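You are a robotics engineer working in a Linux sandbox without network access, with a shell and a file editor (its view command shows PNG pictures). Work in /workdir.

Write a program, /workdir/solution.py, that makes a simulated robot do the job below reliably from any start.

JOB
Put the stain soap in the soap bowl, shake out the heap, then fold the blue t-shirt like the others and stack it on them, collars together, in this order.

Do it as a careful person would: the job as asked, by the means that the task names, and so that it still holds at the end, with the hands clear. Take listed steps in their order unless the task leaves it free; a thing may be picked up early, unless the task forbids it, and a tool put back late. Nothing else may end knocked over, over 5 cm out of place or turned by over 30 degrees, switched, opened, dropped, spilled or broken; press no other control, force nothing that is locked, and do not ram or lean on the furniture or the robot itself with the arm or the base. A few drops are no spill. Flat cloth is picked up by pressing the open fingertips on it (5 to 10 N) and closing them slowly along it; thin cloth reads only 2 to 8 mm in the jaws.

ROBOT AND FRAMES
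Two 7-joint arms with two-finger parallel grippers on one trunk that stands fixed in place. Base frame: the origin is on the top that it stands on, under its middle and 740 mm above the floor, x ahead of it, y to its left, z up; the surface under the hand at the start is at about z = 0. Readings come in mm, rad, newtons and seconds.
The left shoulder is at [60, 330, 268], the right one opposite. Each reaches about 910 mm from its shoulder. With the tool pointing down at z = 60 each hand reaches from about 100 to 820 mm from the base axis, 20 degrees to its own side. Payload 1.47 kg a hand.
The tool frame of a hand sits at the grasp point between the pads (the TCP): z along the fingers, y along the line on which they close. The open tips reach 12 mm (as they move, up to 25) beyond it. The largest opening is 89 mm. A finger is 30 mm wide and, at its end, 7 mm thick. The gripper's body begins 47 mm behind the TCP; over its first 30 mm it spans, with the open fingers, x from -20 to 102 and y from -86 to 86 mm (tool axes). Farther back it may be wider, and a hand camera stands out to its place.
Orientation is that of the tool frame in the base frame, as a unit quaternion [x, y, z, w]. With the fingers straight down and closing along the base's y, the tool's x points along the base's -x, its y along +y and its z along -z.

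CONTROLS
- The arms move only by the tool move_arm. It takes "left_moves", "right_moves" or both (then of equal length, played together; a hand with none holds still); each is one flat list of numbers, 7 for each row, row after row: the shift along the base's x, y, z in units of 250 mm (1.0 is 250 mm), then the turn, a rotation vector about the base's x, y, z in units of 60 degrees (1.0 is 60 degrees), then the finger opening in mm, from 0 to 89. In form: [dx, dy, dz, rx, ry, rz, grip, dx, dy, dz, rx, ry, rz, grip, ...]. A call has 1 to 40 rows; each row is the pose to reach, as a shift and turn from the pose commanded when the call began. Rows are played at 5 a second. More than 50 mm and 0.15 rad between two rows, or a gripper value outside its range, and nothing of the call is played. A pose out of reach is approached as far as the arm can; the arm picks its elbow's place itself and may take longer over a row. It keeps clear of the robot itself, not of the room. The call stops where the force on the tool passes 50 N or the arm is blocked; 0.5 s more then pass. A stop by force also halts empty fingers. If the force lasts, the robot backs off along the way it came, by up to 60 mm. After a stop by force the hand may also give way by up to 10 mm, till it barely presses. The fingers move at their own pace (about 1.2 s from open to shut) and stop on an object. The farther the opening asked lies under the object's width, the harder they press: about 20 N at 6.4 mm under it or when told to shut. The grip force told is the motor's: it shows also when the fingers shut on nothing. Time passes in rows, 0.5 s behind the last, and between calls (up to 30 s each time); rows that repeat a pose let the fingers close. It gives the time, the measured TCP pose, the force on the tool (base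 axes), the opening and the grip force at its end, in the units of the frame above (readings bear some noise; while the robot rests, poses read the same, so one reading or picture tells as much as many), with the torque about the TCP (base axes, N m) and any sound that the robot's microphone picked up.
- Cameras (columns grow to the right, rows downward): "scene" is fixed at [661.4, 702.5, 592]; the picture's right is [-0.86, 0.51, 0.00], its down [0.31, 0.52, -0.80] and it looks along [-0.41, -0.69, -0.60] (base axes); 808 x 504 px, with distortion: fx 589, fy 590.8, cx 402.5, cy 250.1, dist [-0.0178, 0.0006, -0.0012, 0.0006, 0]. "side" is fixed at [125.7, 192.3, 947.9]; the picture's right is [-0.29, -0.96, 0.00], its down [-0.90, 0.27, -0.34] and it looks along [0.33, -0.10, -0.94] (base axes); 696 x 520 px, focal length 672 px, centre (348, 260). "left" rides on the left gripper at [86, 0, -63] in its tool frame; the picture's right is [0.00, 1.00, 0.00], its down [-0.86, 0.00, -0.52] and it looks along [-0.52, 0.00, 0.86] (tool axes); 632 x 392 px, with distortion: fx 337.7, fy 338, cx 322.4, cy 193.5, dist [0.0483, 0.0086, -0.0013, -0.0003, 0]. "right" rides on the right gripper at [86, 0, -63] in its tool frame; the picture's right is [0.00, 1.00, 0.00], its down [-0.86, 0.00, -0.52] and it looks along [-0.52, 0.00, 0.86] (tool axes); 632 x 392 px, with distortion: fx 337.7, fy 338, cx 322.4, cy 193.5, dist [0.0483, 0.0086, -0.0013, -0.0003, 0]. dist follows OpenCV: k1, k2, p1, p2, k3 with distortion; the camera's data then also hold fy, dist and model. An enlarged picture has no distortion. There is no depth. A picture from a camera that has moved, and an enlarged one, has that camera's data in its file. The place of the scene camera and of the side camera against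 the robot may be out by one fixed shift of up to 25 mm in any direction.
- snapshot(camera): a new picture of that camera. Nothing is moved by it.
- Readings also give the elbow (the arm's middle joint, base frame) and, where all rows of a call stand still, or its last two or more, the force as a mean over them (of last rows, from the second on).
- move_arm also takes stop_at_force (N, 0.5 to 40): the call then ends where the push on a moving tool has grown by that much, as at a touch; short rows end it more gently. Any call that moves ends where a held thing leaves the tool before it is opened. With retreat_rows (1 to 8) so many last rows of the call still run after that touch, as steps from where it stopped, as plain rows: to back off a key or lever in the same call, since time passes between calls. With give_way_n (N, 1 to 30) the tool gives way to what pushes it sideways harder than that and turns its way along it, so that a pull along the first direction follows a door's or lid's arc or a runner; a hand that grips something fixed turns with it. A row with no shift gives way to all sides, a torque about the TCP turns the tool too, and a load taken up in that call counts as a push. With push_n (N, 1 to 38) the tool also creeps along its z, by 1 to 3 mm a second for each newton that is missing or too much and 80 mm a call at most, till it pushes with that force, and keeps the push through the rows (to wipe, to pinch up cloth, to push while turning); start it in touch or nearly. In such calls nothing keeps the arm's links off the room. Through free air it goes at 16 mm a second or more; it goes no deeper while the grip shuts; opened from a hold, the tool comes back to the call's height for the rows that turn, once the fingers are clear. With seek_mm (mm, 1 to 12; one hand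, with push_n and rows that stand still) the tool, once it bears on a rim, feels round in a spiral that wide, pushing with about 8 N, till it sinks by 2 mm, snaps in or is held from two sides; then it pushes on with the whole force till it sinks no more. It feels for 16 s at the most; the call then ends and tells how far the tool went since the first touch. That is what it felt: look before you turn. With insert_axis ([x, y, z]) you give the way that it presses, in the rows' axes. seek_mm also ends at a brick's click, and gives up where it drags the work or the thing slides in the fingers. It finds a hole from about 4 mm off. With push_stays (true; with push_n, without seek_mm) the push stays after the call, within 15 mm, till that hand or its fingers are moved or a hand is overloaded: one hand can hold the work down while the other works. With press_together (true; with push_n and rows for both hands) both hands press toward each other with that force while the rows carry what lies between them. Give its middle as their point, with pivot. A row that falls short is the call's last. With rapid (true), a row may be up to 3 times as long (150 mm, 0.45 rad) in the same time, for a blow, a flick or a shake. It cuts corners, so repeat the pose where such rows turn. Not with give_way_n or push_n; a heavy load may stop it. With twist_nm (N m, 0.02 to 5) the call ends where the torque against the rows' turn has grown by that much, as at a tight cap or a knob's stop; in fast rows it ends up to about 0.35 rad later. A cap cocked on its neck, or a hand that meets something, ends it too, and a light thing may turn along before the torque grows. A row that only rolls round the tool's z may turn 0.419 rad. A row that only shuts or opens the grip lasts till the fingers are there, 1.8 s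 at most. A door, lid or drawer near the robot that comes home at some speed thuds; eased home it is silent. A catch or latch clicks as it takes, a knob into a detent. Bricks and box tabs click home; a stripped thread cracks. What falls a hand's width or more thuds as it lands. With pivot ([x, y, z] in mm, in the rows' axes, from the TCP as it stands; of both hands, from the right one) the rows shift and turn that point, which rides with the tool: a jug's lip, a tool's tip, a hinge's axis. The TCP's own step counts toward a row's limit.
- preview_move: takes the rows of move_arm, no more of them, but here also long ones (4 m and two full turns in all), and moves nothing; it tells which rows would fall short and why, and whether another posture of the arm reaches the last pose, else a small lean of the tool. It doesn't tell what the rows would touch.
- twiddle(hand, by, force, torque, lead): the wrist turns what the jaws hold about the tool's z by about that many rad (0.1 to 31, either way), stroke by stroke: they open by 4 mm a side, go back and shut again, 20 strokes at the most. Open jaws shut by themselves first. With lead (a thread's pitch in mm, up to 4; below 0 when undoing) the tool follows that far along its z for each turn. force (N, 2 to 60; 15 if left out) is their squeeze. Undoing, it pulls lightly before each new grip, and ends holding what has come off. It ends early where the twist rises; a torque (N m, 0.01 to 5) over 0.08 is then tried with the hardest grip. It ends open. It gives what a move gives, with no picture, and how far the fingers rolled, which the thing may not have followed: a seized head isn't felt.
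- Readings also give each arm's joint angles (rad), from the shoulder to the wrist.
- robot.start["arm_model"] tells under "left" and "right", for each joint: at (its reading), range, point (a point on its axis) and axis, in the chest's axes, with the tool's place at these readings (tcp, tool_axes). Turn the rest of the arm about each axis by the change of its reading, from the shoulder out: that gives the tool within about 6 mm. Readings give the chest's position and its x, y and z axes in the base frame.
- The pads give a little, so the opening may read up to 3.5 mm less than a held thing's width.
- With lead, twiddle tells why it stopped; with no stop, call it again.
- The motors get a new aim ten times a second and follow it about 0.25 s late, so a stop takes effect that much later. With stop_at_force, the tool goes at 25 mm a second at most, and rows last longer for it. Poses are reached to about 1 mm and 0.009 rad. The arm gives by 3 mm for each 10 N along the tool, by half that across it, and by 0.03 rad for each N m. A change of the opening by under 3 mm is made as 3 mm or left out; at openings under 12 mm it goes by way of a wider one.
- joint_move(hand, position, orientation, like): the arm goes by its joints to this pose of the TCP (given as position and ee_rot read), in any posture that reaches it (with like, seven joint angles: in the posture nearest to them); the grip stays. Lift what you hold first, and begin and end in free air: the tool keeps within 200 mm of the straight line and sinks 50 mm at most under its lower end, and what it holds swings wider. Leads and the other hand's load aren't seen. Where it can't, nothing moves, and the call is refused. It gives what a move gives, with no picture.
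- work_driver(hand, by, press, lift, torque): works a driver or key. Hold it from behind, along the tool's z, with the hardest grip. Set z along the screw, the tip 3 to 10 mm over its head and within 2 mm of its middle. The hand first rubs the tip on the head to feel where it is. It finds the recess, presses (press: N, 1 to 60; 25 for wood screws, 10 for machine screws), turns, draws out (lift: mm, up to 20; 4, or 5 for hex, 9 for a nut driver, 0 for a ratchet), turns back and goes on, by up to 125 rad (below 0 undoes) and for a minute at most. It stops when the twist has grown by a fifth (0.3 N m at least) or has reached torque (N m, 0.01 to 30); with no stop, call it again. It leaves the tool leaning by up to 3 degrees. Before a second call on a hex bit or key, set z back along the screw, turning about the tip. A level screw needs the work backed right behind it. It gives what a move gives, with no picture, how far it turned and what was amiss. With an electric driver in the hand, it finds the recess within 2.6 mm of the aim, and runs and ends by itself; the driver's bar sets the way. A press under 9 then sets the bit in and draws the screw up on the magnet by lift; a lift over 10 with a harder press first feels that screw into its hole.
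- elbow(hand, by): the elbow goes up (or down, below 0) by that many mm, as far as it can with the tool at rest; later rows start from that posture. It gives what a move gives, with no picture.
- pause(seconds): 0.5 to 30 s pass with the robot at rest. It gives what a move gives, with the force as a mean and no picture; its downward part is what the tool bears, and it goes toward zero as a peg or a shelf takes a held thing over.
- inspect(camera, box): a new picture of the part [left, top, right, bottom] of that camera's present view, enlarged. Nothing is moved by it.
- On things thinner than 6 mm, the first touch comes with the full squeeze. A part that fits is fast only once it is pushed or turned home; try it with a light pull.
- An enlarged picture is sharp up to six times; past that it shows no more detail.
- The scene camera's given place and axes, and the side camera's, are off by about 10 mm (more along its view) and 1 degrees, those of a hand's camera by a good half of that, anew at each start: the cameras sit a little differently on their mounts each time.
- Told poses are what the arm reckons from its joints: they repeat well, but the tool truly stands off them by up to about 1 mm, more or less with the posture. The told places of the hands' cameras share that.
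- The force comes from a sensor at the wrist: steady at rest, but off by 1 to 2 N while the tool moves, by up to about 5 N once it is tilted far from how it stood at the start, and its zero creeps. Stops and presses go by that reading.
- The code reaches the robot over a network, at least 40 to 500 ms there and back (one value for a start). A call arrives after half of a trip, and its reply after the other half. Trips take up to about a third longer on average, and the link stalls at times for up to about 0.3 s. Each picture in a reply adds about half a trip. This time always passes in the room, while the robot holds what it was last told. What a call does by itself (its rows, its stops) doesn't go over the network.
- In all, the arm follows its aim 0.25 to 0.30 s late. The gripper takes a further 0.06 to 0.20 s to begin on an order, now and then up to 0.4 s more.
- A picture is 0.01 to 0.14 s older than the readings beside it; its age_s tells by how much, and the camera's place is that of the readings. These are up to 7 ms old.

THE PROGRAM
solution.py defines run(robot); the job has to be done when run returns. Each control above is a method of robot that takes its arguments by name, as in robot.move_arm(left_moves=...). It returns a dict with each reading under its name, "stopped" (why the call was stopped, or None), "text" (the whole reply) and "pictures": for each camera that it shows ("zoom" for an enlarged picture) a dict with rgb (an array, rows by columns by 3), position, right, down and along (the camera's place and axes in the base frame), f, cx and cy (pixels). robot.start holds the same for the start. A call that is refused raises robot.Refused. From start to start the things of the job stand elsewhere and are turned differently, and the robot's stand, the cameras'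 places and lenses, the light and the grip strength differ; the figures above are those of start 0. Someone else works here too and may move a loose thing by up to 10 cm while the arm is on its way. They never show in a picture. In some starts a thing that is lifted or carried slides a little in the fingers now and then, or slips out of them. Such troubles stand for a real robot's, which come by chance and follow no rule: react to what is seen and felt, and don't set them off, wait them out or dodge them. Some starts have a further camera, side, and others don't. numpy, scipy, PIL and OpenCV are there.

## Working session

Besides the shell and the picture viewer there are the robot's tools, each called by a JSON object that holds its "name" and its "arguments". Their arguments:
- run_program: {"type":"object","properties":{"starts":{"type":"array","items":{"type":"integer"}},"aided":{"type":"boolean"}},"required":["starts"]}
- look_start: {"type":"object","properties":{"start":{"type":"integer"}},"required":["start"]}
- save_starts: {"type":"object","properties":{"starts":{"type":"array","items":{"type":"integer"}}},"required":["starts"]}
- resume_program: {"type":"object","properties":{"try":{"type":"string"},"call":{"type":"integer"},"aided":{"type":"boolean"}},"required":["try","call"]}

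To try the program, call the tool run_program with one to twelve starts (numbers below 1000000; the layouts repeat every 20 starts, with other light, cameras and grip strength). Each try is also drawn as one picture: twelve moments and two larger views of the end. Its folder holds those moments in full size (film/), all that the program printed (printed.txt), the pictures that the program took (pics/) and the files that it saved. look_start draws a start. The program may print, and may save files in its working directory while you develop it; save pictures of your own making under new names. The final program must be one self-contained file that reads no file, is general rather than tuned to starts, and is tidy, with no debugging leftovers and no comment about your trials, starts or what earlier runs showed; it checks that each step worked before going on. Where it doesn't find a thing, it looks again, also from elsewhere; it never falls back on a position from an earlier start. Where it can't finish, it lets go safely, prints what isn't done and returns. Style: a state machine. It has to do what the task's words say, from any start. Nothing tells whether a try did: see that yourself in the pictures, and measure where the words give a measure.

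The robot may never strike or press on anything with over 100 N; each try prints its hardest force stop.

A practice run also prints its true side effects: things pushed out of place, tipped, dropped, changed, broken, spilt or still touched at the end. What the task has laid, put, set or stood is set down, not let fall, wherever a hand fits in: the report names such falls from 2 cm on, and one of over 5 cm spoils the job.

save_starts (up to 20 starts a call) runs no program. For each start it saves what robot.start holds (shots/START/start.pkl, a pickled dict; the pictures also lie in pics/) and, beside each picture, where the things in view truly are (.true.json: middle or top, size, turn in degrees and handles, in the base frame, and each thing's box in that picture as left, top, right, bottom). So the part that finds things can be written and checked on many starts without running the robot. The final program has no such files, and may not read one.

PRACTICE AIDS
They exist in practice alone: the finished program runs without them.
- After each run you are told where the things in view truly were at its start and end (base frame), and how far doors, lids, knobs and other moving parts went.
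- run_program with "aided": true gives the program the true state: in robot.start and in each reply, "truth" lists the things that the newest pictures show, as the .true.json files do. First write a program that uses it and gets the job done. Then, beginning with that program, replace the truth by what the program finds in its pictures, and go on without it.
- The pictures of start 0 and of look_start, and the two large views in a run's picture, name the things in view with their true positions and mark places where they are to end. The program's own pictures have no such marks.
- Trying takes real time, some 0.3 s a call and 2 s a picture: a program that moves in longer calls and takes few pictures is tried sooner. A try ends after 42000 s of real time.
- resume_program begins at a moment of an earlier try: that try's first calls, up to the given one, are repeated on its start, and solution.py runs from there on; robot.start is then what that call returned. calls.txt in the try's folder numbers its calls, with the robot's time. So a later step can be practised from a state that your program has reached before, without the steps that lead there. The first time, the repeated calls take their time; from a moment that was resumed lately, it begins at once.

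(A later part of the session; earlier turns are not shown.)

```bash
cd /workdir; cat src/a_motion.py
```

```text
import collections
import itertools

import cv2
import numpy as np
from scipy import ndimage
from scipy.optimize import least_squares
from scipy.spatial.transform import Rotation as Rot

HANDS = ('left', 'right')
OTHER = {'left': 'right', 'right': 'left'}
SIDE = {'left': 1, 'right': -1}
TIP = 24.0                      # the shut fingertips reach this far beyond the TCP
DOWN = Rot.from_quat([1, 0, 0, 0])
SOAP = (70.0, 45.0, 25.0)
BOWL_RADIUS, BOWL_HEIGHT = 63.0, 35.0
PILE_HEIGHT = 41.0
HEM = 345.0                     # the t-shirt is about this wide


class Trouble(Exception):
    """A step went wrong in a way that calls for letting go and looking again."""


def unit(degrees):
    return np.array([np.cos(np.radians(degrees)), np.sin(np.radians(degrees))])


def heading(v):
    return float(np.degrees(np.arctan2(v[1], v[0])))


def wrap(angle, period=360.0):
    return (angle + period / 2) % period - period / 2


def norm(v):
    return np.linalg.norm(v, axis=-1)


def at(xy, z):
    return np.array([xy[0], xy[1], z], float)


def tool(camera, lean=0.0, toward=None):
    """Fingers down with the hand camera on the side `camera`, then leaning to the heading `toward`."""
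    axis = at(unit((camera if toward is None else toward) - 90), 0)
    return Rot.from_rotvec(np.radians(lean) * axis) * Rot.from_euler('z', camera, degrees=True) * DOWN


def tcp_of(pose):
    return pose[0] - TIP * pose[1].apply([0, 0, 1])


def between(a, b, share):
    turn = (b[1] * a[1].inv()).as_rotvec()
    return a[0] + share * (b[0] - a[0]), Rot.from_rotvec(share * turn) * a[1]


class Arm:
    """Kinematics of one arm, for many postures at once."""

    def __init__(self, model, chest):
        self.zero = np.array(model['at'])
        self.limits = np.array(model['range'])
        self.points = np.array(model['point']) + chest
        self.axes = np.array(model['axis']) / norm(np.array(model['axis']))[:, None]
        self.tcp = np.array(model['tcp']) + chest
        self.frame = Rot.from_matrix(np.array(model['tool_axes']).T).as_matrix()
        self.skew = [np.cross(np.eye(3), a) for a in self.axes]
        self.base = self.points[0, :2]

    def forward(self, q):
        turn, shift = np.tile(np.eye(3), (len(q), 1, 1)), np.zeros((len(q), 3))
        points, axes = [], []
        for i, k in enumerate(self.skew):
            points.append(turn @ self.points[i] + shift)
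            axes.append(turn @ self.axes[i])
            a = (q[:, i] - self.zero[i])[:, None, None]
            turn = turn @ (np.eye(3) + np.sin(a) * k + (1 - np.cos(a)) * (k @ k))
            shift = points[-1] - turn @ self.points[i]
        return turn @ self.tcp + shift, turn @ self.frame, np.stack(points, 1), np.stack(axes, 1)

    def inverse(self, q, tcp, frame, steps, freedom=(1, 1, .4, 1, 1, 1, 1)):
        """Damped least squares from q; gives the postures and what is left of the error."""
        weight = np.array(freedom)
        for step in range(steps + 1):
            t, m, points, axes = self.forward(q)
            error = np.c_[(tcp - t) / 300, Rot.from_matrix(frame @ m.transpose(0, 2, 1)).as_rotvec()]
            if step == steps:
                return q, norm(error)
            jac = np.concatenate([np.cross(axes, t[:, None] - points) / 300, axes], 2) * weight[:, None] ** .5
            gain = np.linalg.solve(jac.transpose(0, 2, 1) @ jac + 5e-4 * np.eye(6), error[..., None])
            dq = (jac @ gain)[..., 0] * weight ** .5
            q = np.clip(q + dq / np.maximum(1, abs(dq).max(1, keepdims=True) / .4), *self.limits.T)

    def posture(self, tcp, frame):
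        """The elbow-up posture for each pose."""
        out = tcp[:, :2] - self.base
        bearing = np.arctan2(out[:, 1], out[:, 0])
        spin = np.arctan2(frame[:, 1, 0], frame[:, 0, 0]) - bearing
        q = np.tile([0, 0, 0, 1.9, 0, 1.2, 0], (len(tcp), 1))
        axes = self.forward(q[:1])[3][0]
        q[:, 0] = bearing * np.sign(axes[0, 2])
        q[:, 6] = wrap(spin, 2 * np.pi) * np.sign(axes[6, 2])
        return self.inverse(q, tcp, frame, 12, (1, 1, .02, 1, 1, 1, 1))

    def balls(self, q):
        """The arm as balls (x, y, z, radius): column, upper arm, forearm, wrist, gripper and camera."""
        t, m, p, _ = self.forward(q)
        y, z = m[:, :, 1], m[:, :, 2]
        camera = t + m @ [86, 0, -70]
        rods = [(p[:, 0] - [0, 0, 230], p[:, 0], 95, 4), (p[:, 0], p[:, 2], 60, 5), (p[:, 3], p[:, 4], 55, 6),
                (p[:, 4] + 20 * z, t - 180 * z, 50, 2), (t - 150 * z, t - 85 * z, 44, 2),
                (t - 55 * z - 42 * y, t - 55 * z + 42 * y, 26, 3), (camera, camera, 24, 1), (t - 15 * z, t, 20, 2)]
        return np.stack([np.c_[a + k * (b - a), np.full(len(q), r)]
                         for a, b, r, n in rods for k in np.linspace(0, 1, n)], 1)

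    def follow(self, paths, counts):
        """Tracks paths of fingertip poses; gives for each its first posture, its strain and its balls."""
        tips = np.array([[p[0] for p in path] for path in paths])
        turns = [Rot.concatenate([path[k][1] for path in paths]) for k in range(len(paths[0]))]
        frame = turns[0].as_matrix()
        q, miss = self.posture(tips[:, 0] - TIP * frame[:, :, 2], frame)
        postures, jump = [q], np.zeros(len(paths))
        for k, count in enumerate(counts):
            turn = (turns[k + 1] * turns[k].inv()).as_rotvec()
            for share in np.arange(1, count + 1) / count:
                frame = (Rot.from_rotvec(share * turn) * turns[k]).as_matrix()
                tip = tips[:, k] + share * (tips[:, k + 1] - tips[:, k])
                q, error = self.inverse(q, tip - TIP * frame[:, :, 2], frame, 4)
                miss, jump = np.maximum(miss, error), np.maximum(jump, abs(q - postures[-1]).max(1))
                postures.append(q)
        q = np.stack(postures, 1)
        balls = self.balls(q.reshape(-1, 7)).reshape(*q.shape[:2], -1, 4)
        over = lambda x: np.maximum(x, 0).reshape(len(paths), -1).max(1)
        room = np.minimum(q - self.limits[:, 0], self.limits[:, 1] - q)
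        hand, links = balls[:, :, 15:], balls[:, :, 9:17]
        strain = (2000 * over(miss - .004) + 30 * over(jump - .6) + 100 * over(.12 - room) + 30 * over(1.0 - q[..., 3])
                  + 20 * over(.45 - abs(q[..., 5])) + 5 * over(abs(q[..., 6]) - 2.4)
                  + over(90 + links[..., 3] - links[..., 2]) / 5 + over(38 - hand[:, :, :-2, 2])
                  + over(85 + hand[..., 3] - norm(hand[..., :2] - self.base) - np.maximum(hand[..., 2] - 330, 0)) / 2
                  + over(85 + balls[:, :, 9:, 3] - norm(balls[:, :, 9:, :2])) / 2)
        return q[:, 0], strain, balls


def gap(a, b):
    """Least distance between two arms' balls that move in step."""
    return (norm(a[..., :, None, :3] - b[..., None, :, :3]) - a[..., :, None, 3] - b[..., None, :, 3]).min()


class Option:
    """One way for a hand to do a step: a path of fingertip poses, its cost and the choices behind it."""

    def __init__(self, path, cost=0.0, **choices):
        self.path, self.cost, self.posture = path, cost, None
        self.__dict__.update(choices)


class Plan:
    """The options chosen for the working hands, and where an idle hand waits."""

    def __init__(self, options, idle, cost):
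        self.options, self.idle, self.cost = options, idle, cost
        self.hands = list(options)

    def part(self, first, last=None):
        return {hand: option.path[first:last] for hand, option in self.options.items()}


def cheapest(plans):
    return min(plans, key=lambda plan: plan.cost, default=Plan({}, {}, np.inf))


class Rig:
    """The two arms, moved by fingertip poses."""

    def __init__(self, robot):
        self.robot, self.last = robot, robot.start
        chest = np.array(robot.start['chest position'])
        self.arms = {h: Arm(robot.start['arm_model'][h], chest) for h in HANDS}
        self.pose = {h: self.measured(h) for h in HANDS}
        self.grip = {h: min(89.0, round(self.opening(h))) for h in HANDS}

    def measured(self, hand):
        turn = Rot.from_quat(self.last[hand + '_ee_rot'])
        return np.array(self.last[hand + '_position']) + TIP * turn.apply([0, 0, 1]), turn

    def opening(self, hand):
        return self.last[hand + '_opening']

    def force(self, hand):
        return np.array(self.last[hand + '_force'])

    def joints(self, hand):
        return np.array(self.last[hand + '_joint angles'])

    @staticmethod
    def rest_pose(hand, aside=False):
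        if aside:
            return np.array([250.0, 540.0 * SIDE[hand], 400.0]), tool(45 * SIDE[hand], 10)
        return np.array([330.0, 390.0 * SIDE[hand], 380.0]), tool(10 * SIDE[hand], 10)

    def choose(self, options):
        """The cheapest Plan whose options are in reach and keep the arms clear of each other."""
        paths = [o.path for group in options.values() for o in group]
        tips = np.array([[p[0] for p in path] for path in paths])
        turns = [Rot.concatenate([path[k][1] for path in paths]) for k in range(tips.shape[1])]
        counts = [int(max(norm(tips[:, k + 1] - tips[:, k]).max() / 90,
                          (turns[k + 1] * turns[k].inv()).magnitude().max() / .35)) + 1 for k in range(len(turns) - 1)]
        ranked = []
        for hand in HANDS:
            group = options.get(hand) or [Option([self.rest_pose(hand, aside)], float(aside)) for aside in (False, True)]
            postures, strain, balls = self.arms[hand].follow([o.path for o in group], counts if hand in options else [])
            total = strain + [o.cost for o in group]
            ranked.append([(total[i], group[i], postures[i], balls[i].astype(np.float32)) for i in np.argsort(total)[:14]])
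        best, best_cost = None, np.inf
        for left, right in sorted(itertools.product(*ranked), key=lambda pair: pair[0][0] + pair[1][0]):
            cost = left[0] + right[0]
            if cost >= best_cost:
                break
            cost += max(0, 60 - gap(left[3], right[3])) ** 2 / 70
            if cost < best_cost:
                best, best_cost = dict(zip(HANDS, (left, right))), cost
        for _, option, posture, _ in best.values():
            option.posture = posture
        return Plan({h: best[h][1] for h in options}, {h: best[h][1] for h in HANDS if h not in options}, best_cost)

    def assign(self, jobs, options):
        """Deals the jobs out to the hands in the cheapest way; options(hand, job) lists the ways to do one."""
        return cheapest(self.choose({hand: options(hand, job) for hand, job in zip(order, jobs)})
                        for order in itertools.permutations(HANDS, len(jobs)))

    def rows(self, hand, steps):
        tcp, turn = tcp_of(self.pose[hand]), self.pose[hand][1]
        return [float(v) for pose, grip in steps
                for v in (*(tcp_of(pose) - tcp) / 250, *(pose[1] * turn.inv()).as_rotvec() / (np.pi / 3), grip)]

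    def play(self, plan, **how):
        """Plays rows of (pose, opening) for one or both hands; raises Trouble where they fall short."""
        total = len(next(iter(plan.values())))
        size = -(-total // -(-total // 40))
        touching = 'push_n' in how or 'stop_at_force' in how
        for first in range(0, total, size):
            part = {hand: steps[first:first + size] for hand, steps in plan.items()}
            try:
                self.last = self.robot.move_arm(**{h + '_moves': self.rows(h, s) for h, s in part.items()}, **how)
            except self.robot.Refused as refusal:
                raise Trouble(str(refusal))
            short = False
            for hand, steps in part.items():
                aim, self.grip[hand] = steps[-1]
                now = self.measured(hand)
                off = norm(now[0] - aim[0]) > 14 or (now[1] * aim[1].inv()).magnitude() > .08
                self.pose[hand] = now if off or touching or self.last['stopped'] else aim
                short |= off
            if not touching and (short or self.last['stopped']):
                raise Trouble(self.last['stopped'] or 'a move fell short')

    def move(self, paths, grip=None, step=48.0, hold=0, **how):
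        """Moves the hands in step through their fingertip poses, by at most `step` mm a row."""
        turn = min(.44, step * .003) if step > 50 else .145
        now, plan = {h: self.pose[h] for h in paths}, {h: [] for h in paths}
        grips = {h: self.grip[h] if grip is None else grip for h in paths}
        for aims in zip(*paths.values()):
            aims = dict(zip(paths, aims))
            count = 1
            for hand, aim in aims.items():
                angle = (aim[1] * now[hand][1].inv()).magnitude()
                count = max(count, int((norm(aim[0] - now[hand][0]) + TIP * angle) / step) + 1, int(angle / turn) + 1)
            for hand, aim in aims.items():
                plan[hand] += [(between(now[hand], aim, k / count), grips[hand]) for k in range(1, count + 1)]
            now = aims
        if step > 50:
            how['rapid'] = True
        self.play({h: steps + steps[-1:] * hold for h, steps in plan.items()}, **how)

    def shift(self, hands, by, **how):
        self.move({h: [(self.pose[h][0] + by, self.pose[h][1])] for h in hands}, **how)

    def set_grip(self, hands, opening):
        self.play({h: [(self.pose[h], opening)] for h in hands})

    def jump(self, hand, pose, posture=None):
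        """Goes by the joints to a pose in free air; by rows along the same way where that is refused."""
        arm, tcp = self.arms[hand], tcp_of(pose)
        if posture is None:
            posture = arm.posture(tcp[None], pose[1].as_matrix()[None])[0][0]
        if abs(posture - self.joints(hand)).max() < .25 and norm(pose[0] - self.pose[hand][0]) < 5:
            return
        try:
            self.last = self.robot.joint_move(hand=hand, position=tcp.tolist(), orientation=pose[1].as_quat().tolist(),
                                              like=[float(v) for v in posture])
        except self.robot.Refused:
            tcps, frames, _, _ = arm.forward(np.linspace(self.joints(hand), posture, 8)[1:-1])
            tips = tcps + TIP * frames[:, :, 2]
            tips[:, 2] = np.maximum(tips[:, 2], min(pose[0][2], self.pose[hand][0][2]))
            return self.move({hand: list(zip(tips, Rot.from_matrix(frames))) + [pose]})
        self.pose[hand] = pose
        if self.last['stopped'] or norm(self.measured(hand)[0] - pose[0]) > 14:
            self.pose[hand] = self.measured(hand)
            raise Trouble(self.last['stopped'] or 'a move fell short')

    def rest(self, hands=HANDS):
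        for hand in sorted(hands, key=lambda h: -self.pose[h][0][2]):
            self.jump(hand, self.rest_pose(hand))

    def approach(self, plan, opening):
        """Brings the working hands to their first poses, by way of their own sides, and an idle hand to rest."""
        if len(plan.hands) == 2 or all(self.pose[h][0][2] < 350 for h in HANDS):
            self.rest()
        for hand, option in plan.idle.items():
            if norm(self.pose[OTHER[hand]][0] - option.path[0][0]) < 330:
                self.rest(plan.hands)
            self.jump(hand, option.path[0], option.posture)
        if any(abs(self.grip[h] - opening) > 2 for h in plan.hands):
            self.set_grip(plan.hands, opening)
        for hand, option in plan.options.items():
            self.jump(hand, option.path[0], option.posture)
```

```bash
cd /workdir; cat src/b_sight.py; cat src/c_cloth.py
```

```text
class Patch:
    """A top-down raster of a level plane; rows run along `angle`, columns to its left."""

    def __init__(self, centre, half, step, angle=0.0):
        self.step, self.axes = step, np.array([unit(angle), unit(angle + 90)])
        half = np.broadcast_to(half, 2)
        self.shape = tuple(int(2 * h / step) + 1 for h in half)
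        self.corner = np.array(centre[:2], float) - half @ self.axes
        self.xy = self.world(np.moveaxis(np.indices(self.shape), 0, -1))

    def world(self, cells):
        return self.corner + self.step * np.asarray(cells, float) @ self.axes

    def read(self, image, xy):
        """The image's values at base-frame points."""
        cells = np.moveaxis((xy - self.corner) @ self.axes.T / self.step, -1, 0)
        return ndimage.map_coordinates(image.astype(np.float32), cells, order=1, mode='nearest')

    def disc(self, radius):
        size = 2 * int(round(radius / self.step)) + 1
        return cv2.getStructuringElement(cv2.MORPH_ELLIPSE, (size, size))

    def morph(self, mask, operation, radius):
        return cv2.morphologyEx(mask.astype(np.uint8), operation, self.disc(radius)) > 0

    def depth(self, mask):
        """Distance from the mask's border in mm: positive inside, negative outside."""
        inner, outer = (cv2.distanceTransform(m.astype(np.uint8), cv2.DIST_L2, 0) for m in (mask, ~mask))
        return np.where(mask, inner - .5, .5 - outer) * self.step

    def blobs(self, mask, least):
        """The connected parts of the mask with at least that area, largest first."""
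        count, labels, stats, _ = cv2.connectedComponentsWithStats(mask.astype(np.uint8))
        areas = stats[:, cv2.CC_STAT_AREA] * self.step ** 2
        return [labels == k for k in sorted(range(1, count), key=lambda k: -areas[k]) if areas[k] >= least]

    def area(self, mask):
        return mask.sum() * self.step ** 2

    def outline(self, mask):
        contours = cv2.findContours(mask.astype(np.uint8), cv2.RETR_EXTERNAL, cv2.CHAIN_APPROX_NONE)[0]
        return self.world(max(contours, key=len)[:, 0, ::-1])

    def hull(self, mask):
        filled = np.zeros(self.shape, np.uint8)
        return cv2.fillConvexPoly(filled, cv2.convexHull(cv2.findNonZero(mask.astype(np.uint8))), 1) > 0


class Box:
    """A rectangle on the table: its length lies along the heading `angle`."""

    def __init__(self, centre, angle, length, width):
        self.centre, self.angle, self.length, self.width = np.array(centre, float), angle, length, width
        self.axes = np.array([unit(angle), unit(angle + 90)])

    @classmethod
    def around(cls, points):
        centre, (a, b), angle = cv2.minAreaRect(points.astype(np.float32))
        return cls(centre, angle, a, b) if a > b else cls(centre, angle + 90, b, a)

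    def point(self, along, across):
        return self.centre + np.array([along, across]) @ self.axes

    def local(self, xy):
        return (xy - self.centre) @ self.axes.T

    def outside(self, xy):
        """Distance of points from the rectangle, negative inside."""
        over = abs(self.local(xy)) - [self.length / 2, self.width / 2]
        return norm(np.maximum(over, 0)) + np.minimum(over.max(-1), 0)


class View:
    """A picture of a hand camera. Its colours are read as log ratios against the table's green."""

    def __init__(self, hand, picture, opening):
        self.hand, self.rgb = hand, np.ascontiguousarray(picture['rgb'])
        self.lens = np.array([[picture['f'], 0, picture['cx']], [0, picture.get('fy', picture['f']), picture['cy']], [0, 0, 1]])
        self.dist = np.array(picture.get('dist', [0] * 5), float)
        self.told = np.array([picture[k] for k in ('right', 'down', 'along')]).T, np.array(picture['position'])
        self.frame, self.position = self.told
        red, green, blue = np.moveaxis(np.log(cv2.GaussianBlur(self.rgb.astype(np.float32), (0, 0), .7) + 6), -1, 0)
        self.tones = np.dstack([green, red - green, blue - green])
        self.clear = np.ones(self.rgb.shape[:2], np.uint8)
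        for side in (1, -1):
            finger = np.array([(x, side * y, z) for z, thick, wide in ((33 - opening / 7, 12, 10), (-35, 25, 22))
                               for x in (-wide, wide) for y in (opening / 2 - 4, opening / 2 + thick)]) - [86, 0, -63]
            pixels = self.pixels(finger @ np.array([[0, 1, 0], [-.86, 0, -.52], [-.52, 0, .86]]).T)
            cv2.fillConvexPoly(self.clear, cv2.convexHull(pixels.astype(np.int32)), 0)

    def pixels(self, local):
        depth = np.maximum(local[..., 2], 1e-3)
        x, y = np.clip(local[..., 0] / depth, -3, 3), np.clip(local[..., 1] / depth, -3, 3)
        k1, k2, p1, p2, k3 = self.dist
        r2 = np.minimum(x * x + y * y, 1.5)
        gain = 1 + k1 * r2 + k2 * r2 ** 2 + k3 * r2 ** 3
        bent = np.stack([x * gain + 2 * p1 * x * y + p2 * (r2 + 2 * x * x), y * gain + p1 * (r2 + 2 * y * y) + 2 * p2 * x * y], -1)
        return (bent * np.diag(self.lens)[:2] + self.lens[:2, 2]).astype(np.float32)

    def rays(self, pixels):
        flat = cv2.undistortPoints(np.array(pixels, float).reshape(-1, 1, 2), self.lens, self.dist)[:, 0]
        rays = np.c_[flat, np.ones(len(flat))]
        return rays / norm(rays)[:, None]

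    def mount(self, error):
        """Corrects the told camera pose by a turn and a shift in the camera's own axes."""
        frame, position = self.told
        self.frame, self.position = frame @ Rot.from_rotvec(error[:3]).as_matrix(), position + frame @ error[3:]

    def onto(self, patch, z, image):
        pixels = self.pixels((np.dstack([patch.xy, np.full(patch.shape, z)]) - self.position) @ self.frame)
        return cv2.remap(image, pixels, None, cv2.INTER_LINEAR)

    def table_tones(self):
        patch = Patch((380, 0), (260, 380), 8)
        tones = self.onto(patch, 0, self.tones)[self.onto(patch, 0, self.clear) > 0]
        return tones[(tones[:, 1] < .12) & (tones[:, 1] > -.24) & (tones[:, 2] < -.04) & (tones[:, 2] > -.42)]

    def balance(self, green):
        """Takes the camera's cast and this picture's exposure out of the tones."""
        tones = self.table_tones()
        level = tones[norm(tones[:, 1:] - green[1:]) < .06, 0]
        self.tones = self.tones - np.float32([np.median(level) if len(level) > 40 else green[0], *green[1:]])

    def colours(self, patch, z):
        """Masks of the colours of the job's things on the plane at height z."""
        seen = self.onto(patch, z, self.clear) > 0
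        light, red, blue = np.moveaxis(self.onto(patch, z, self.tones), -1, 0)
        masks = dict(green=(np.hypot(red + .02, blue - .02) < .11) & (abs(light) < .6),
                     blue=(blue - .6 * red > .25) & (red < .04) & (blue > .12),
                     red=(red > .45) & (blue > -.14),
                     yellow=(light > .15) & (blue - .5 * red < -.17) & (red < .33),
                     white=(light > .27) & (blue > .02) & (red > -.08) & (red < .3), seen=seen)
        return {name: mask & seen for name, mask in masks.items()}


def mount_errors(views):
    """How each hand camera sits on its mount, from features that several pictures share."""
    sift, features, matches = cv2.SIFT_create(1500, contrastThreshold=.004), [], []
    for view in views:
        keys, looks = sift.detectAndCompute(cv2.cvtColor(view.rgb, cv2.COLOR_RGB2GRAY), view.clear)
        pixels = np.array([k.pt for k in keys])
        plain = cv2.erode((norm(view.tones[..., 1:]) < .13).astype(np.uint8), np.ones((9, 9)))
        features.append((view.rays(pixels), np.sqrt(looks / looks.sum(1, keepdims=True)), plain[tuple(pixels.T[::-1].astype(int))] > 0))
    for i, j in itertools.combinations(range(len(views)), 2):
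        alike = features[i][1] @ features[j][1].T
        best, (second, first) = alike.argmax(1), np.sort(alike, 1)[:, -2:].T
        for a in np.flatnonzero((1 - first < .7 * (1 - second)) & (alike.argmax(0)[best] == np.arange(len(best)))):
            matches.append([i, j, *features[i][0][a], *features[j][0][best[a]], features[i][2][a] & features[j][2][best[a]]])
    matches = np.array(matches).reshape(-1, 9)
    frames, positions = (np.array([view.told[k] for view in views]) for k in (0, 1))
    which, spread = [HANDS.index(view.hand) for view in views], np.repeat([.01, 5.0], 3)

    def meet(x):
        errors = (x.reshape(2, 6) * spread)[which]
        frame, position = frames @ Rot.from_rotvec(errors[:, :3]).as_matrix(), positions + (frames @ errors[:, 3:, None])[..., 0]
        i, j = matches[:, :2].T.astype(int)
        a, b = (frame[i] @ matches[:, 2:5, None])[..., 0], (frame[j] @ matches[:, 5:8, None])[..., 0]
        across, base = np.cross(a, b), position[j] - position[i]
        sine = np.maximum(norm(across), 1e-6)
        reach = (np.cross(base, b) * across).sum(1) / sine ** 2
        return (base * across).sum(1) / sine, position[i, 2] + reach * a[:, 2], sine

    def misfit(x):
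        miss, height, sine = meet(x)
        return np.r_[miss, (height * sine)[matches[:, 8] > 0], 1.5 * x]

    x = np.zeros(12)
    miss, height, sine = meet(x)
    matches = matches[(abs(miss) < 30) & (height > -60) & (height < 160) & (sine > .12)]
    for scale in (4, 1.5):
        x = least_squares(misfit, x, loss='cauchy', f_scale=scale).x
    return dict(zip(HANDS, x.reshape(2, 6) * spread))


def find_table(views):
    patch = Patch((500, 0), (900, 1300), 8)
    green = sum(patch.morph(view.colours(patch, 0)['green'], cv2.MORPH_OPEN, 16) for view in views) > 0
    table = Box.around(patch.outline(patch.blobs(green, 0)[0]))
    return Box(table.centre, table.angle, table.length + 20, table.width + 20)


def sightings(views, patch, z, colour, least, table):
    """Blobs of a colour on the table that a view shows whole, each with how steeply it is seen."""
    for view in views:
        colours = view.colours(patch, z)
        hidden = patch.morph(~colours['seen'], cv2.MORPH_DILATE, 6)
        for blob in patch.blobs(patch.morph(colours[colour], cv2.MORPH_OPEN, 4), least):
            centre = patch.xy[blob].mean(0)
            if table.outside(centre) < -20 and not (blob & hidden).any():
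                yield blob, colours, norm(centre - view.position[:2]) / view.position[2] + view.position[2] / 2000


def find_bowl(views, patch, table):
    """The centre of the round white rim, or None."""
    found = []
    for blob, _, slant in sightings(views, patch, BOWL_HEIGHT, 'white', 4000, table):
        centre, radius = cv2.minEnclosingCircle(patch.outline(blob).astype(np.float32))
        if abs(radius - BOWL_RADIUS) < 7 and patch.area(patch.hull(blob)) > .88 * np.pi * radius ** 2:
            found.append((slant, centre))
    return np.array(min(found)[1]) if found else None


def find_soap(views, patch, table):
    found = []
    for blob, _, slant in sightings(views, patch, SOAP[2] / 2, 'yellow', 900, table):
        box = Box.around(patch.outline(blob))
        if .6 * SOAP[0] < box.length < 1.5 * SOAP[0] and .8 * SOAP[2] < box.width < 1.6 * SOAP[1]:
            found.append((slant, box))
    return min(found, key=lambda f: f[0])[1] if found else None


def square_up(patch, mask, angle):
    """The rectangle along the middle parts of a roughly rectangular mask's four sides."""
    outline, centre = patch.outline(mask), patch.xy[mask].mean(0)
    for _ in range(3):
        axes = np.array([unit(angle), unit(angle + 90)])
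        local, half = (outline - centre) @ axes.T, 2 * abs((patch.xy[mask] - centre) @ axes.T).mean(0)
        sides, tilts = {}, []
        for k, sign in itertools.product((0, 1), (1, -1)):
            side = local[(sign * local[:, k] > 0) & (abs(local[:, 1 - k]) < .75 * half[1 - k])]
            sides[k, sign] = np.median(side[:, k]) + sign * patch.step / 2
            tilts.append((2 * k - 1) * np.degrees(np.arctan(np.polyfit(side[:, 1 - k], side[:, k], 1)[0])))
        centre = centre + np.array([sides[k, 1] + sides[k, -1] for k in (0, 1)]) / 2 @ axes
        angle += np.mean(tilts)
    return Box(centre, angle, *(sides[k, 1] - sides[k, -1] for k in (0, 1)))


def find_pile(views, patch, table):
    """The top shirt of the pile, its length heading from the collar to the end that shows the print."""
    found = []
    for blob, colours, slant in sightings(views, patch, PILE_HEIGHT - 6, 'red', 20000, table):
        shirt = patch.hull(blob)
        box, motif = Box.around(patch.outline(shirt)), colours['white'] & shirt
        if 150 < box.width and box.length < 300 and patch.area(motif) > 1000:
            toward = heading(patch.xy[motif].mean(0) - box.centre)
            found.append((slant, square_up(patch, shirt, toward + wrap(box.angle - toward, 90))))
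    return min(found, key=lambda f: f[0])[1] if found else None


class Eyes:
    """Takes pictures with the hand cameras, once these are calibrated on a round of views."""
    ROUND = (((380, 330, 560), 0, 31), ((400, 20, 560), -70, 31), ((480, 330, 420), 55, 31), ((480, 200, 480), 0, 58))

    def __init__(self, rig):
        self.rig, self.green, self.errors, self.table = rig, None, None, None

    def shoot(self, hand):
        view = View(hand, self.rig.robot.snapshot(camera=hand)['pictures'][hand], self.rig.opening(hand))
        if self.errors:
            view.balance(self.green[hand])
            view.mount(self.errors[hand])
        return view

    def look_round(self, offset=0.0):
        """Views of the whole table from both hands; the first round also calibrates the cameras."""
        views = [] if self.errors else [self.shoot(hand) for hand in HANDS]
        self.rig.rest()
        for hand in HANDS:
            if self.rig.grip[hand] < 85:
                self.rig.set_grip([hand], 89)
            for (x, y, z), camera, lean in self.ROUND:
                self.rig.jump(hand, (np.array([x - offset, y * SIDE[hand], z], float), tool(camera * SIDE[hand], lean)))
                views.append(self.shoot(hand))
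            self.rig.rest([hand])
        if not self.errors:
            self.green = {h: np.median(np.concatenate([v.table_tones() for v in views if v.hand == h]), 0) for h in HANDS}
            for view in views:
                view.balance(self.green[view.hand])
            self.errors = mount_errors(views)
            for view in views:
                view.mount(self.errors[view.hand])
            self.table = find_table(views)
        return views

    def above(self, xy, height=690.0, angle=0.0):
        """A view from as straight above the point as a hand gets, the picture's top toward `angle` if it can."""
        def options(hand, _):
            out, found = xy - self.rig.arms[hand].base, []
            for back, lower, turn in itertools.product((0, 100, 200, 300), (0, 70), (0, 30, -30, 60, -60, 90, -90)):
                if back and turn:
                    continue
                pose = tool(heading(out) if back else angle + turn, 31 + np.degrees(np.arctan2(back, height - lower)))
                camera = at(xy - back * out / norm(out), height - lower)
                found.append(Option([(camera - pose.apply([86, 0, -63 - TIP]), pose)],
                                    back / 15 + lower / 20 + abs(turn) / 20 + norm(out) / 150))
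            return found

        plan = self.rig.assign([xy], options)
        self.rig.approach(plan, 89)
        return self.shoot(plan.hands[0])


class Cloth:
    """The blue shirt as one view shows it: its silhouette, outline and print."""

    def __init__(self, view, table, z=4.0):
        wide = Patch(view.position, (520, 640), 4.0)
        blobs = wide.blobs(wide.morph(view.colours(wide, z)['blue'], cv2.MORPH_OPEN, 4), 1500)
        points = [wide.xy[b] for b in blobs if table.outside(wide.xy[b].mean(0)) < 0]
        if not points:
            raise Trouble('the blue shirt is not in view')
        low, high = np.concatenate(points).min(0), np.concatenate(points).max(0)
        self.patch = patch = Patch((low + high) / 2, (high - low) / 2 + 50, 1.0)
        colours = view.colours(patch, z)
        blue = np.any(patch.blobs(cv2.GaussianBlur(colours['blue'].astype(np.float32), (0, 0), 1.5) > .5, 800), 0)
        around, near = patch.morph(patch.hull(blue), cv2.MORPH_ERODE, 2), patch.depth(blue)
        self.motif = np.zeros(patch.shape, bool)
        for mark in patch.blobs(colours['white'], 60):
            self.motif |= mark & (around[mark].mean() > .7 and near[mark].max() > -7)
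        joined = patch.morph(blue | self.motif, cv2.MORPH_CLOSE, 4) & patch.morph(self.motif, cv2.MORPH_DILATE, 8)
        self.mask = ndimage.binary_fill_holes(patch.blobs(blue | joined, 0)[0])
        self.motif &= self.mask
        self.whole = not (patch.morph(~colours['seen'], cv2.MORPH_DILATE, 4) & self.mask).any()
        self.field = patch.depth(self.mask)
        self.outline, self.points = patch.outline(self.mask), patch.xy[self.mask]
        self.centre, self.area = self.points.mean(0), patch.area(self.mask)

    def depth(self, xy):
        return self.patch.read(self.field, xy)

    def pinch(self, tip):
        """The point and closing heading that take a tip of the outline with the least cloth under the open fingers."""
        point = tip - 10 * unit(heading(tip - self.points[norm(self.points - tip) < 30].mean(0)))
        fingers = np.array([(side * 26, across) for side in (1, -1) for across in (-12, 0, 12)])
        under = lambda angle: (np.maximum(self.depth(point + fingers @ [unit(angle), unit(angle + 90)]) + 5, 0) ** 2).sum()
        return point, min(range(0, 180, 5), key=under)

    def tips(self):
        """Pairs of points that stick out of the shirt's bulk, as cuffs and corners do; the likeliest pair first."""
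        patch, tips = self.patch, []
        beyond = -patch.depth(self.field > 24) - 24
        for tip in patch.blobs(self.mask & (beyond > 3), 8)[:7]:
            points = patch.xy[tip & (beyond > beyond[tip].max() - 2)]
            tips.append((points.mean(0), patch.area(tip)))
        worth = lambda a, b: min(norm(a[0] - b[0]), 450) ** 1.2 * np.sqrt(min(a[1], 150) * min(b[1], 150))
        return [(a[0], b[0]) for a, b in sorted(itertools.combinations(tips, 2), key=lambda pair: -worth(*pair))]

    def beside(self, tip, other):
        """Points of the outline near a tip, by falling distance from the other tip."""
        found = [tip]
        for point in self.outline[np.argsort(-norm(self.outline - other))]:
            if norm(point - tip) < 150 and norm(point - other) > 160 and norm(np.array(found) - point).min() > 35:
                found.append(point)
        return found[1:]

    def farthest(self, direction, among):
        """The outline's farthest point in a direction, among some of its points."""
        points = self.outline[among] if np.any(among) else self.outline
        reach = points @ direction
        return points[reach > reach.max() - 2].mean(0)

    def body(self):
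        """The hem with both side seams, as a Box centred on the hem and heading for the collar; or None."""
        hem = [(0, y) for y in np.linspace(-.8, .8, 11)]
        marks = np.array(hem + [(x, side) for side in (1, -1) for x in np.linspace(40, 180, 8)])

        def misfit(x):
            return np.r_[self.depth(x[:2] + (marks * [1, x[3] / 2]) @ [unit(x[2]), unit(x[2] + 90)]), (x[3] - HEM) / 8]

        corners = cv2.approxPolyDP(cv2.convexHull(self.outline.astype(np.float32)), 4, True)[:, 0].astype(float)
        guesses = []
        for a, b in itertools.permutations(corners, 2):
            angle = heading(a - b) - 90
            if 270 < norm(a - b) < 390 and (self.centre - a) @ unit(angle) > 80:
                guesses.append(np.r_[(a + b) / 2, angle, HEM])
        fits = [least_squares(misfit, x, loss='soft_l1', f_scale=4, x_scale=[4, 4, 1, 4], max_nfev=30).x
                for x in sorted(guesses, key=lambda x: abs(misfit(x)).mean())[:4]]
        for x in sorted(fits, key=lambda x: abs(misfit(x)).mean())[:1]:
            body = Box(x[:2], x[2], 0, x[3])
            body.misfit = abs(misfit(x)).mean()
            shown = body.local(self.patch.xy[self.motif])
            body.face_up = len(shown) * self.patch.step ** 2 > 600
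            in_place = not body.face_up or ((abs(shown[:, 0] - 260) < 95) & (abs(shown[:, 1]) < 90)).mean() > .8
            if body.misfit < 4.5 and abs(x[3] - HEM) < 35 and in_place:
                return body
        return None

    def corner(self, frame, along, across, reach=70):
        """The outline's corner near the frame's point (along, across), with `along` 0 at the hem."""
        outward = np.array([-1 if along < 100 else 1, np.sign(across)]) @ frame.axes / np.sqrt(2)
        return self.farthest(outward, norm(self.outline - frame.point(along, across)) < reach)

    def neck(self, frame):
        """The middle between the collar's two points."""
        local = frame.local(self.outline)
        return np.mean([self.farthest(frame.axes[0], abs(local[:, 1] - 60 * side) < 35) for side in (1, -1)], 0)

    def sleeve(self, frame, side):
        local = frame.local(self.outline)
        return self.farthest(np.array([.3, side]) @ frame.axes, local[:, 0] > 290)

    def edges(self, frame, stations):
        """How far the cloth reaches to the left and to the right of the frame's axis at each station."""
        local = frame.local(self.points)
        rows = [local[abs(local[:, 0] - x) < 6, 1] for x in stations]
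        return {side: np.array([(side * row).max(initial=0) + 1 for row in rows]) for side in (1, -1)}
```

```bash
cd /workdir; cat src/dev_log.py; cat tools/build.sh; cat dev/t_sol.py; cat tools/fake3.py; cat /tmp/f76.txt | head -60
```

```text
# ---- development only
import os, time, traceback, json, pickle
START = int(os.getcwd().split('start')[-1].split('_')[0]) if '_start' in os.getcwd() else int(os.environ.get('START', 0))
LOG = open('log.txt', 'a') if '_start' in os.getcwd() else None
T0 = time.time(); EV = []; CAP = 6000
def log(*a): print(*a, file=LOG, flush=True)
def r0(v): return np.round(np.array(v, float)).astype(int).tolist()
def event(kind, **kw):
    EV.append(dict(kind=kind, **kw))
    if LOG: pickle.dump(EV, open('events.pkl', 'wb'))
def box(b): return b and [round(float(v), 1) for v in (*b.centre, b.angle, b.length, b.width)]
class Spy:
    def __init__(s, robot):
        s.r = robot; s.start = s.last = robot.start; s.Refused = robot.Refused; s.n = 0; s.truth = {}; s.note(robot.start); s.state = s.tag = ''
    def note(s, L):
        for t in L.get('truth') or []: s.truth[t['name']] = t
    def __getattr__(s, name):
        def call(**kw):
            t = time.time(); s.n += 1
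            try: L = getattr(s.r, name)(**kw)
            except s.Refused as e: log(' ', s.n, name, 'REFUSED', e); raise
            s.note(L); head = '  %d %s t %.1f real %.0f' % (s.n, name, L.get('time_s', 0), time.time() - t)
            if name in ('snapshot', 'inspect'):
                b = [x for x in L.get('truth') or [] if 'blue' in x['name']]; cam = kw['camera']; p = L['pictures'][cam]
                if LOG:
                    cv2.imwrite('v%03d.png' % s.n, np.ascontiguousarray(p['rgb'][..., ::-1]))
                    log(head, cam, s.tag, {k: (b[0].get(k) if k in ('lies_open', 'top_z') else r0(b[0].get(k, 0))) for k in ('own_corners', 'neck', 'lies_open', 'top_z')} if b else '')
                event('pic', n=s.n, camera=cam, state=s.state, tag=s.tag, opening=s.last.get(cam + '_opening'), data={k: v for k, v in p.items() if k != 'rgb'}, truth=L.get('truth'))
            else:
                s.last = L; hs = [h for h in HANDS if h + '_moves' in kw or kw.get('hand') == h] or HANDS
                n = len(kw.get(hs[0] + '_moves', [])) // 7
                odd = [l for l in L['text'].split('\n') if any(w in l for w in ('reach', 'meet', 'short', 'sound', 'thud'))]
                if LOG: log(head, n or '', {k: v for k, v in kw.items() if k in ('push_n', 'stop_at_force', 'rapid')} or '', *['%s %s %s %s' % (h[0].upper(), r0(L[h + '_position']), L[h + '_opening'], L[h + '_force']) for h in hs], L['stopped'] or '', odd or '', '| q', *[np.round(L[h + '_joint angles'], 1).tolist() for h in hs])
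            return L
        return call
    def thing(s, name): return [t for k, t in s.truth.items() if name in k][0]
    def extra(s, tag, *cameras):
        s.tag = tag
        for c in cameras: s.snapshot(camera=c)
        s.tag = ''
def hook(obj, name, before=None, after=None):
    f = getattr(obj, name)
    def g(*a, **k):
        if before: before(*a, **k)
        r = f(*a, **k)
        if after: after(r, *a, **k)
        return r
    g.__name__ = name; setattr(obj, name, g)
STATES = 'survey put_soap check_soap size_up shake_out lay_flat fold_side fold_half stack check_stack'.split()
def instrument(J, R):
    def enter(name):
        def f():
            R.state = name; log('STATE', name, 'n', R.n, 't', R.last.get('time_s'), 'real %.0f' % (time.time() - T0), time.strftime('%H:%M:%S'))
            if time.time() - T0 > CAP and name != 'check_stack': raise TimeoutError
        return f
    for name in STATES: hook(J, name, enter(name))
    def surveyed(r):
        e = J.eyes; event('calib', green=e.green, errors=e.errors, table=box(e.table), bowl=J.bowl, pile=box(J.pile), soap=box(J.soap))
        log('found bowl', J.bowl, 'soap', box(J.soap), 'pile', box(J.pile), 'table', box(e.table))
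    hook(J, 'survey', after=surveyed)
    hook(J, 'choose_spots', after=lambda r: (log('spot', box(J.spot), box(J.rough_spot)), event('spot', box=box(J.spot), rough=box(J.rough_spot))))
    hook(J, 'look', after=lambda c, *a, **k: event('look', n=R.n, state=R.state, frame=box(J.frame), z=a[0] if a else 4))
    hook(J, 'let_go', lambda: log('let_go'))
    def taking(plan, styles):
        log('take cost %.1f' % plan.cost, {h: (r0(o.path[1][0]), r0(heading(o.path[1][1].apply([1, 0, 0]))), r0(np.degrees(np.arccos(min(1, -o.path[1][1].apply([0, 0, 1])[2])))), '->', r0(o.path[-3][0]), getattr(o, 'edge', '')) for h, o in plan.options.items()})
        event('take', n=R.n, state=R.state, paths={h: [(p[0], p[1].as_quat()) for p in o.path] for h, o in plan.options.items()}, styles=[vars(s).copy() for s in styles], cost=plan.cost)
    hook(J.hands, 'take', taking)
    hook(J.hands, 'release', lambda ends: event('release', n=R.n, ends={h: [(p[0], p[1].as_quat()) for p in path] for h, path in ends.items()}))
def run(robot):
    R = Spy(robot); J = Job(R); instrument(J, R); vary(J, R)
    try: J.run()
    except TimeoutError: log('CAP'); print('cap')
    except Exception: log(traceback.format_exc()); print('crash')
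    log('END', R.last.get('time_s'), 'real %.0f' % (time.time() - T0))
#!/bin/sh
# build.sh [variant]: joins the sources; with a variant, the development layer too
cd /workdir/src; cat a_motion.py b_sight.py c_cloth.py d_hands.py e_job.py > ../solution.py
[ -n "$1" ] && cat dev_log.py $1.py >> ../solution.py
wc -l ../solution.py
import os,sys; os.chdir('/workdir'); n=int(sys.argv[1]); os.environ['START']=str(n)
exec(open('/workdir/dev/lib.py').read()); exec(open('/workdir/tools/fake3.py').read())
G={'__name__':'solution'}; exec(compile(open('solution.py').read(),'solution.py','exec'),G); R=Fake3(n); G['run'](R)
B=Box.around(R.pts); print('FAKE END',n,r0(R.pile.local(B.centre)),r0([B.length,B.width]))
"""Kinematics + flat rendered world with a scripted shirt, for catching code errors. exec after dev/lib.py"""
import sys; sys.path.insert(0,'/workdir/tools')
from fake import Fake
exec(open('/workdir/dev/t_spot.py').read().split("if __name__")[0].split('\n',1)[1])
class Fake3(Fake):
    def __init__(s,n,truth=True):
        super().__init__(n); T,s.bowl,s.pile,s.table=layout(n%20); rng=np.random.default_rng(n); s.rng=rng
        so=T.get('stain soap'); s.soap=Box(so['centre'][:2],so['yaw'],70,45) if so else Box((500,-100),20,70,45)
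        b=T['blue painting t-shirt']; s.F=Box(b['centre'][:2],heading(np.array(b['neck'][:2])-b['centre'][:2]),0,0)
        s.P=Patch((450,0),(800,1000),2.); t=ndimage.gaussian_filter(rng.normal(size=s.P.shape),3); t2=ndimage.gaussian_filter(rng.normal(size=s.P.shape),8)
        s.tex=(1+.04*t/t.std()+.04*t2/t2.std())[...,None].astype(np.float32)
        s.set_poly([(118,-9),(100,-20),(96,-45),(70,-60),(65,-92),(22,-100),(-40,-85),(-90,-45),(-129,8),(-85,50),(-8,78),(60,70)],s.F); s.stage='heap'; s.motif=np.zeros(len(s.pts),bool)
        s.pinch=None; s.has_soap=None; s.cam=s.start['pictures']; s.st.pop('pictures'); s.start['pictures']=s.cam
    def set_poly(s,poly,F):
        g=np.stack(np.meshgrid(np.arange(-140,520,1.3),np.arange(-290,290,1.3)),-1).reshape(-1,2)
        m=cv2.fillPoly(np.zeros((800,700),np.uint8),[(np.array(poly)+[200,350])[:,::-1].astype(np.int32)],1); c=(g+[200,350]).astype(int); s.mat=g[m[c[:,0],c[:,1]]>0]; s.pts=F.centre+s.mat@F.axes
    def tip(s,h):
        p,R=s.C[h].fk(s.q[h])[:2]; return p+24*R[:,2]
    def rep(s):
        r=super().rep(); r['stopped']=None; return r
    def move_arm(s,**kw):
        H=[h for h in HANDS if h+'_moves' in kw]; before={h:s.tip(h) for h in H}
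        if 'stop_at_force' in kw and s.pinch and len(H)==2:
            for h in H: kw[h+'_moves']=kw[h+'_moves'][:7]
        r=super().move_arm(**kw); g={h:kw[h+'_moves'][-1] for h in H}
        if 'push_n' in kw and max(g.values())==0: s.pinch={h:s.tip(h)[:2] for h in H}; s.top=0
        elif s.pinch:
            s.top=max(s.top,*[s.tip(h)[2] for h in H])
            if max(g.values())>5: s.drop({h:before[h][:2] for h in s.pinch}); s.pinch=None
        for h in H:
            if g[h]==10 and norm(s.tip(h)[:2]-s.soap.centre)<15 and s.tip(h)[2]<30: s.has_soap=h
            if s.has_soap==h:
                s.soap=Box(s.tip(h)[:2],s.soap.angle,70,45)
                if g[h]>45: s.has_soap=None
                else: s.st[h+'_opening']=44.
            if s.pinch and h in s.pinch: s.st[h+'_opening']=3.
        return s.rep()
    def drop(s,E):
        S=s.pinch; half=[(0,176),(250,176),(280,210),(365,266),(450,170),(490,60),(470,0)]; full=half+[(x,-y) for x,y in half[::-1]]
        if s.top>400:
            mid=(E['left']+E['right'])/2; a=heading(E['left']-E['right'])-90+s.rng.normal()*2
            if s.stage!='up':
                s.set_poly([(0,172),(230,175),(350,240),(360,190),(330,0),(360,-190),(350,-240),(230,-175),(0,-172)],Box(mid+350*unit(a),a+180+s.rng.normal()*6,0,0)); s.stage='up'
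                s.motif=(abs(s.mat[:,0]-270)<45)&(abs(s.mat[:,1])<55)
            else:
                s.set_poly(full,Box(mid-10*unit(a),a,0,0)); s.stage='flat'; s.motif=np.zeros(len(s.pts),bool); s.layer=np.zeros(len(s.pts))
        elif s.stage=='packet':
            h=list(S)[0]; c=s.pts.mean(0); B=Box.around(s.pts); a=min([B.angle+k*90 for k in range(4)],key=lambda a:abs(wrap(a-heading(S[h]-c))))
            g=min([s.pile.angle+k*90 for k in range(4)],key=lambda a:abs(wrap(a-heading(E[h]-s.pile.centre))))+s.rng.normal()*3
            s.pts=E[h]+(16+s.rng.normal()*6)*unit(g)+Box(S[h],a,0,0).local(s.pts)@Box((0,0),g,0,0).axes
        else:
            M=[(S[h]+E[h])/2+(E[h]-S[h])/norm(E[h]-S[h])*10 for h in S]; w=sum(S[h]-E[h] for h in S); w=w/norm(w); long=abs(w@(s.pts[s.mat[:,0]>400].mean(0)-s.pts[s.mat[:,0]<50].mean(0)))>300
            if len(M)==2: n=unit(heading(M[0]-M[1])+90); w=n*np.sign(n@w)
            d=(s.pts-M[0])@w; s.pts=s.pts-2*np.maximum(d,0)[:,None]*w
            if long: s.stage='packet'; s.motif=(d>0)&(abs(s.mat[:,0]-280)<45)&(abs(s.mat[:,1])<55)
        print('   fake:',s.stage)
    def snapshot(s,camera):
        if camera=='scene': return {'pictures':{'scene':s.cam['scene']},'text':''}
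        p,R=s.C[camera].fk(s.q[camera])[:2]; pic=dict(s.cam[camera]); A=np.array([[0,1,0],[-.8547,0,-.519],[-.519,0,.8547]])@R.T
        pic.update(position=p+R@[86,0,-63],right=A[0],down=A[1],along=A[2]); u=np.stack(np.meshgrid(np.arange(632.),np.arange(392.)),-1).reshape(-1,1,2)
        if not hasattr(s,'fl'): s.fl={}
        if camera not in s.fl: s.fl[camera]=cv2.undistortPoints(u,np.array([[pic['f'],0,pic['cx']],[0,pic['fy'],pic['cy']],[0,0,1]]),np.array(pic['dist']))[:,0]
        ray=(np.c_[s.fl[camera],np.ones(len(u))]@A).reshape(392,632,3); ray[...,2]=np.minimum(ray[...,2],-1e-3)
        on=lambda z: pic['position'][:2]+ray[...,:2]*((z-pic['position'][2])/ray[...,2:])
        im=np.zeros((392,632,3),np.float32)+[110,92,80]; xy=on(0); im[s.table.outside(xy)<-10]=[105,128,96]; im*=s.P.read(s.tex[...,0],xy)[...,None]
        def cloth(sel,z):
            m=np.zeros(s.P.shape,np.uint8); c=((s.pts[sel]-s.P.corner)/2).round().astype(int); m[c[:,0],c[:,1]]=1; return s.P.read(m,on(z))>.5
        im[norm(on(35)-s.bowl)<63]=[200,195,190]; im[s.soap.outside(on(12))<0]=[215,190,110]
        xy=on(35); im[s.pile.outside(xy)<0]=[165,70,62]; im[(norm(xy-s.pile.point(100,0))<55)&(s.pile.outside(xy)<0)]=[205,195,185]
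        z=51 if s.pile.outside(s.pts.mean(0))<0 else 4; im[cloth(slice(None),z)]=[62,108,150]; im[cloth(s.motif,z)]=[205,195,185]
        pic['rgb']=np.clip(im+s.rng.normal(size=im.shape)*1.5,0,255).astype(np.uint8); s.lastpic=pic['rgb']
        return {'pictures':{camera:pic},'text':''}
variant {} ({'follow': 0}, {'follow': 0}) {'slant': 0, 'bite': 32, 'loss': 14} 110 50
STATE survey n 0 t 0.0 real 0 09:31:08
found bowl [236.06915283 541.39892578] soap [449.7, 75.3, 51.3, 71.1, 46.5] pile [509.4, -199.6, -19.9, 233.0, 207.9] table [300.0, 128.0, 90.0, 1164.0, 764.0]
STATE put_soap n 22 t 48 real 4 09:31:12
let_go
STATE check_soap n 37 t 68.0 real 4 09:31:12
STATE size_up n 40 t 72.8 real 4 09:31:13
spot [200.0, -60.0, -10.0, 0.0, 0.0] [260.0, 230.0, -20.0, 0.0, 0.0]
STATE size_up n 40 t 72.8 real 20 09:31:28
STATE shake_out n 42 t 76.8 real 20 09:31:29
take cost 32.3 {'left': ([677, 223, 0], -25, 0, '->', [341, 424, 14], ''), 'right': ([481, 286, 7], 5, 35, '->', [198, 29, 14], '')}
   near 15 1 18.0 (np.int64(12), np.int64(17))
   !!  15 right row 9 [433.  20. 628.] 7 0.01 [ 1.17  0.55 -0.23  0.27 -0.64  2.05 -1.03]
   !!  16 right row 0 [418. -13. 623.] 12 0.03 [ 0.97  0.54  0.87  0.27 -1.53  2.23 -0.99]
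   !!  17 right row 1 [491. -27. 588.] 14 0.04 [ 0.95  0.69  0.83  0.07 -1.58  2.12 -1.11]
   !!  17 right row 2 [378.  14. 618.] 5 0.01 [ 1.25  0.63  0.71  0.07 -1.63  2.27 -1.02]
   !!  17 right row 3 [491. -27. 588.] 14 0.04 [ 0.95  0.69  0.82  0.07 -1.56  2.11 -1.11]
   !!  17 right row 4 [378.  14. 618.] 5 0.01 [ 1.25  0.63  0.7   0.07 -1.62  2.27 -1.02]
   !!  17 right row 5 [491. -27. 588.] 14 0.04 [ 0.95  0.69  0.82  0.07 -1.56  2.11 -1.11]
   !!  18 right row 0 [479. -22. 611.] 5 0.01 [ 0.99  0.66  0.8   0.07 -1.57  2.12 -1.12]
   !!  18 right row 1 [533. -42. 593.] 7 0.02 [ 0.85  0.7   0.85  0.07 -1.55  2.04 -1.16]
   !!  18 right row 2 [587. -62. 576.] 5 0.01 [ 0.73  0.75  0.9   0.07 -1.53  1.94 -1.2 ]
   !!  18 right row 4 [622. -75. 498.] 28 0.08 [ 0.67  0.87  0.97  0.05 -1.56  1.89 -1.18]
   !!  18 right row 5 [603. -68. 438.] 54 0.15 [ 0.7   0.93  0.99  0.05 -1.57  1.92 -1.12]
   !!  18 right row 6 [569. -55. 389.] 72 0.2 [ 0.74  0.97  1.03  0.05 -1.57  2.01 -1.06]
   !!  18 right row 7 [535. -43. 340.] 89 0.25 [ 0.78  1.02  1.09  0.05 -1.57  2.07 -0.99]
   !!  18 right row 8 [500. -30. 291.] 105 0.29 [ 0.81  1.08  1.14  0.05 -1.57  2.12 -0.92]
   !!  18 right row 9 [466. -18. 242.] 121 0.33 [ 0.85  1.15  1.21  0.05 -1.57  2.14 -0.84]
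   !!  18 right row 10 [432.  -5. 193.] 134 0.37 [ 0.88  1.23  1.15  0.05 -1.44  2.14 -0.77]
   !!  18 right row 11 [394.   9. 163.] 142 0.39 [ 0.91  1.27  1.19  0.05 -1.4   2.16 -0.7 ]
   !!  18 right row 12 [356.  22. 134.] 150 0.41 [ 0.91  1.32  0.94  0.05 -1.03  2.15 -0.67]
   !!  18 right row 13 [318.  36. 104.] 155 0.43 [ 0.98  1.38  1.61  0.05 -1.63  2.17 -0.58]
   near 18 13 11.0 (np.int64(23), np.int64(31))
   !!  18 right row 14 [280.  50.  74.] 160 0.44 [ 1.03  1.44  1.74  0.05 -1.69  2.15 -0.52]
   near 18 14 3.0 (np.int64(23), np.int64(31))
   !!  18 right row 15 [247.  62.  56.] 163 0.45 [ 1.09  1.48  1.87  0.05 -1.81  2.13 -0.46]
   near 18 15 -1.0 (np.int64(23), np.int64(31))
   !!  18 right row 16 [214.  74.  38.] 165 0.46 [ 1.17  1.51  2.12  0.05 -2.06  2.11 -0.39]
   near 18 16 -1.0 (np.int64(20), np.int64(20))
Trouble in shake_out: a move fell short
let_go
   near 19 0 -1.0 (np.int64(20), np.int64(20))
Traceback (most recent call last):
  File "solution.py", line 938, in run
    state = state()
  File "solution.py", line 1308, in g
    r = f(*a, **k)
  File "solution.py", line 1187, in shake_out
    self.hands.lay(cheapest(plans), self.rough_spot, HEAP)
    ~~~~~~~~~~~~~~^^^^^^^^^^^^^^^^^^^^^^^^^^^^^^^^^^^^^^^^
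  File "solution.py", line 840, in lay
    rig.move(part(span, 4, 9), step=70)
    ~~~~~~~~^^^^^^^^^^^^^^^^^^^^^^^^^^^
  File "solution.py", line 276, in move
    self.play({h: steps + steps[-1:] * hold for h, steps in plan.items()}, **how)
    ~~~~~~~~~^^^^^^^^^^^^^^^^^^^^^^^^^^^^^^^^^^^^^^^^^^^^^^^^^^^^^^^^^^^^^^^^^^^^
  File "solution.py", line 258, in play
    raise Trouble(self.last['stopped'] or 'a move fell short')
solution.Trouble: a move fell short
```

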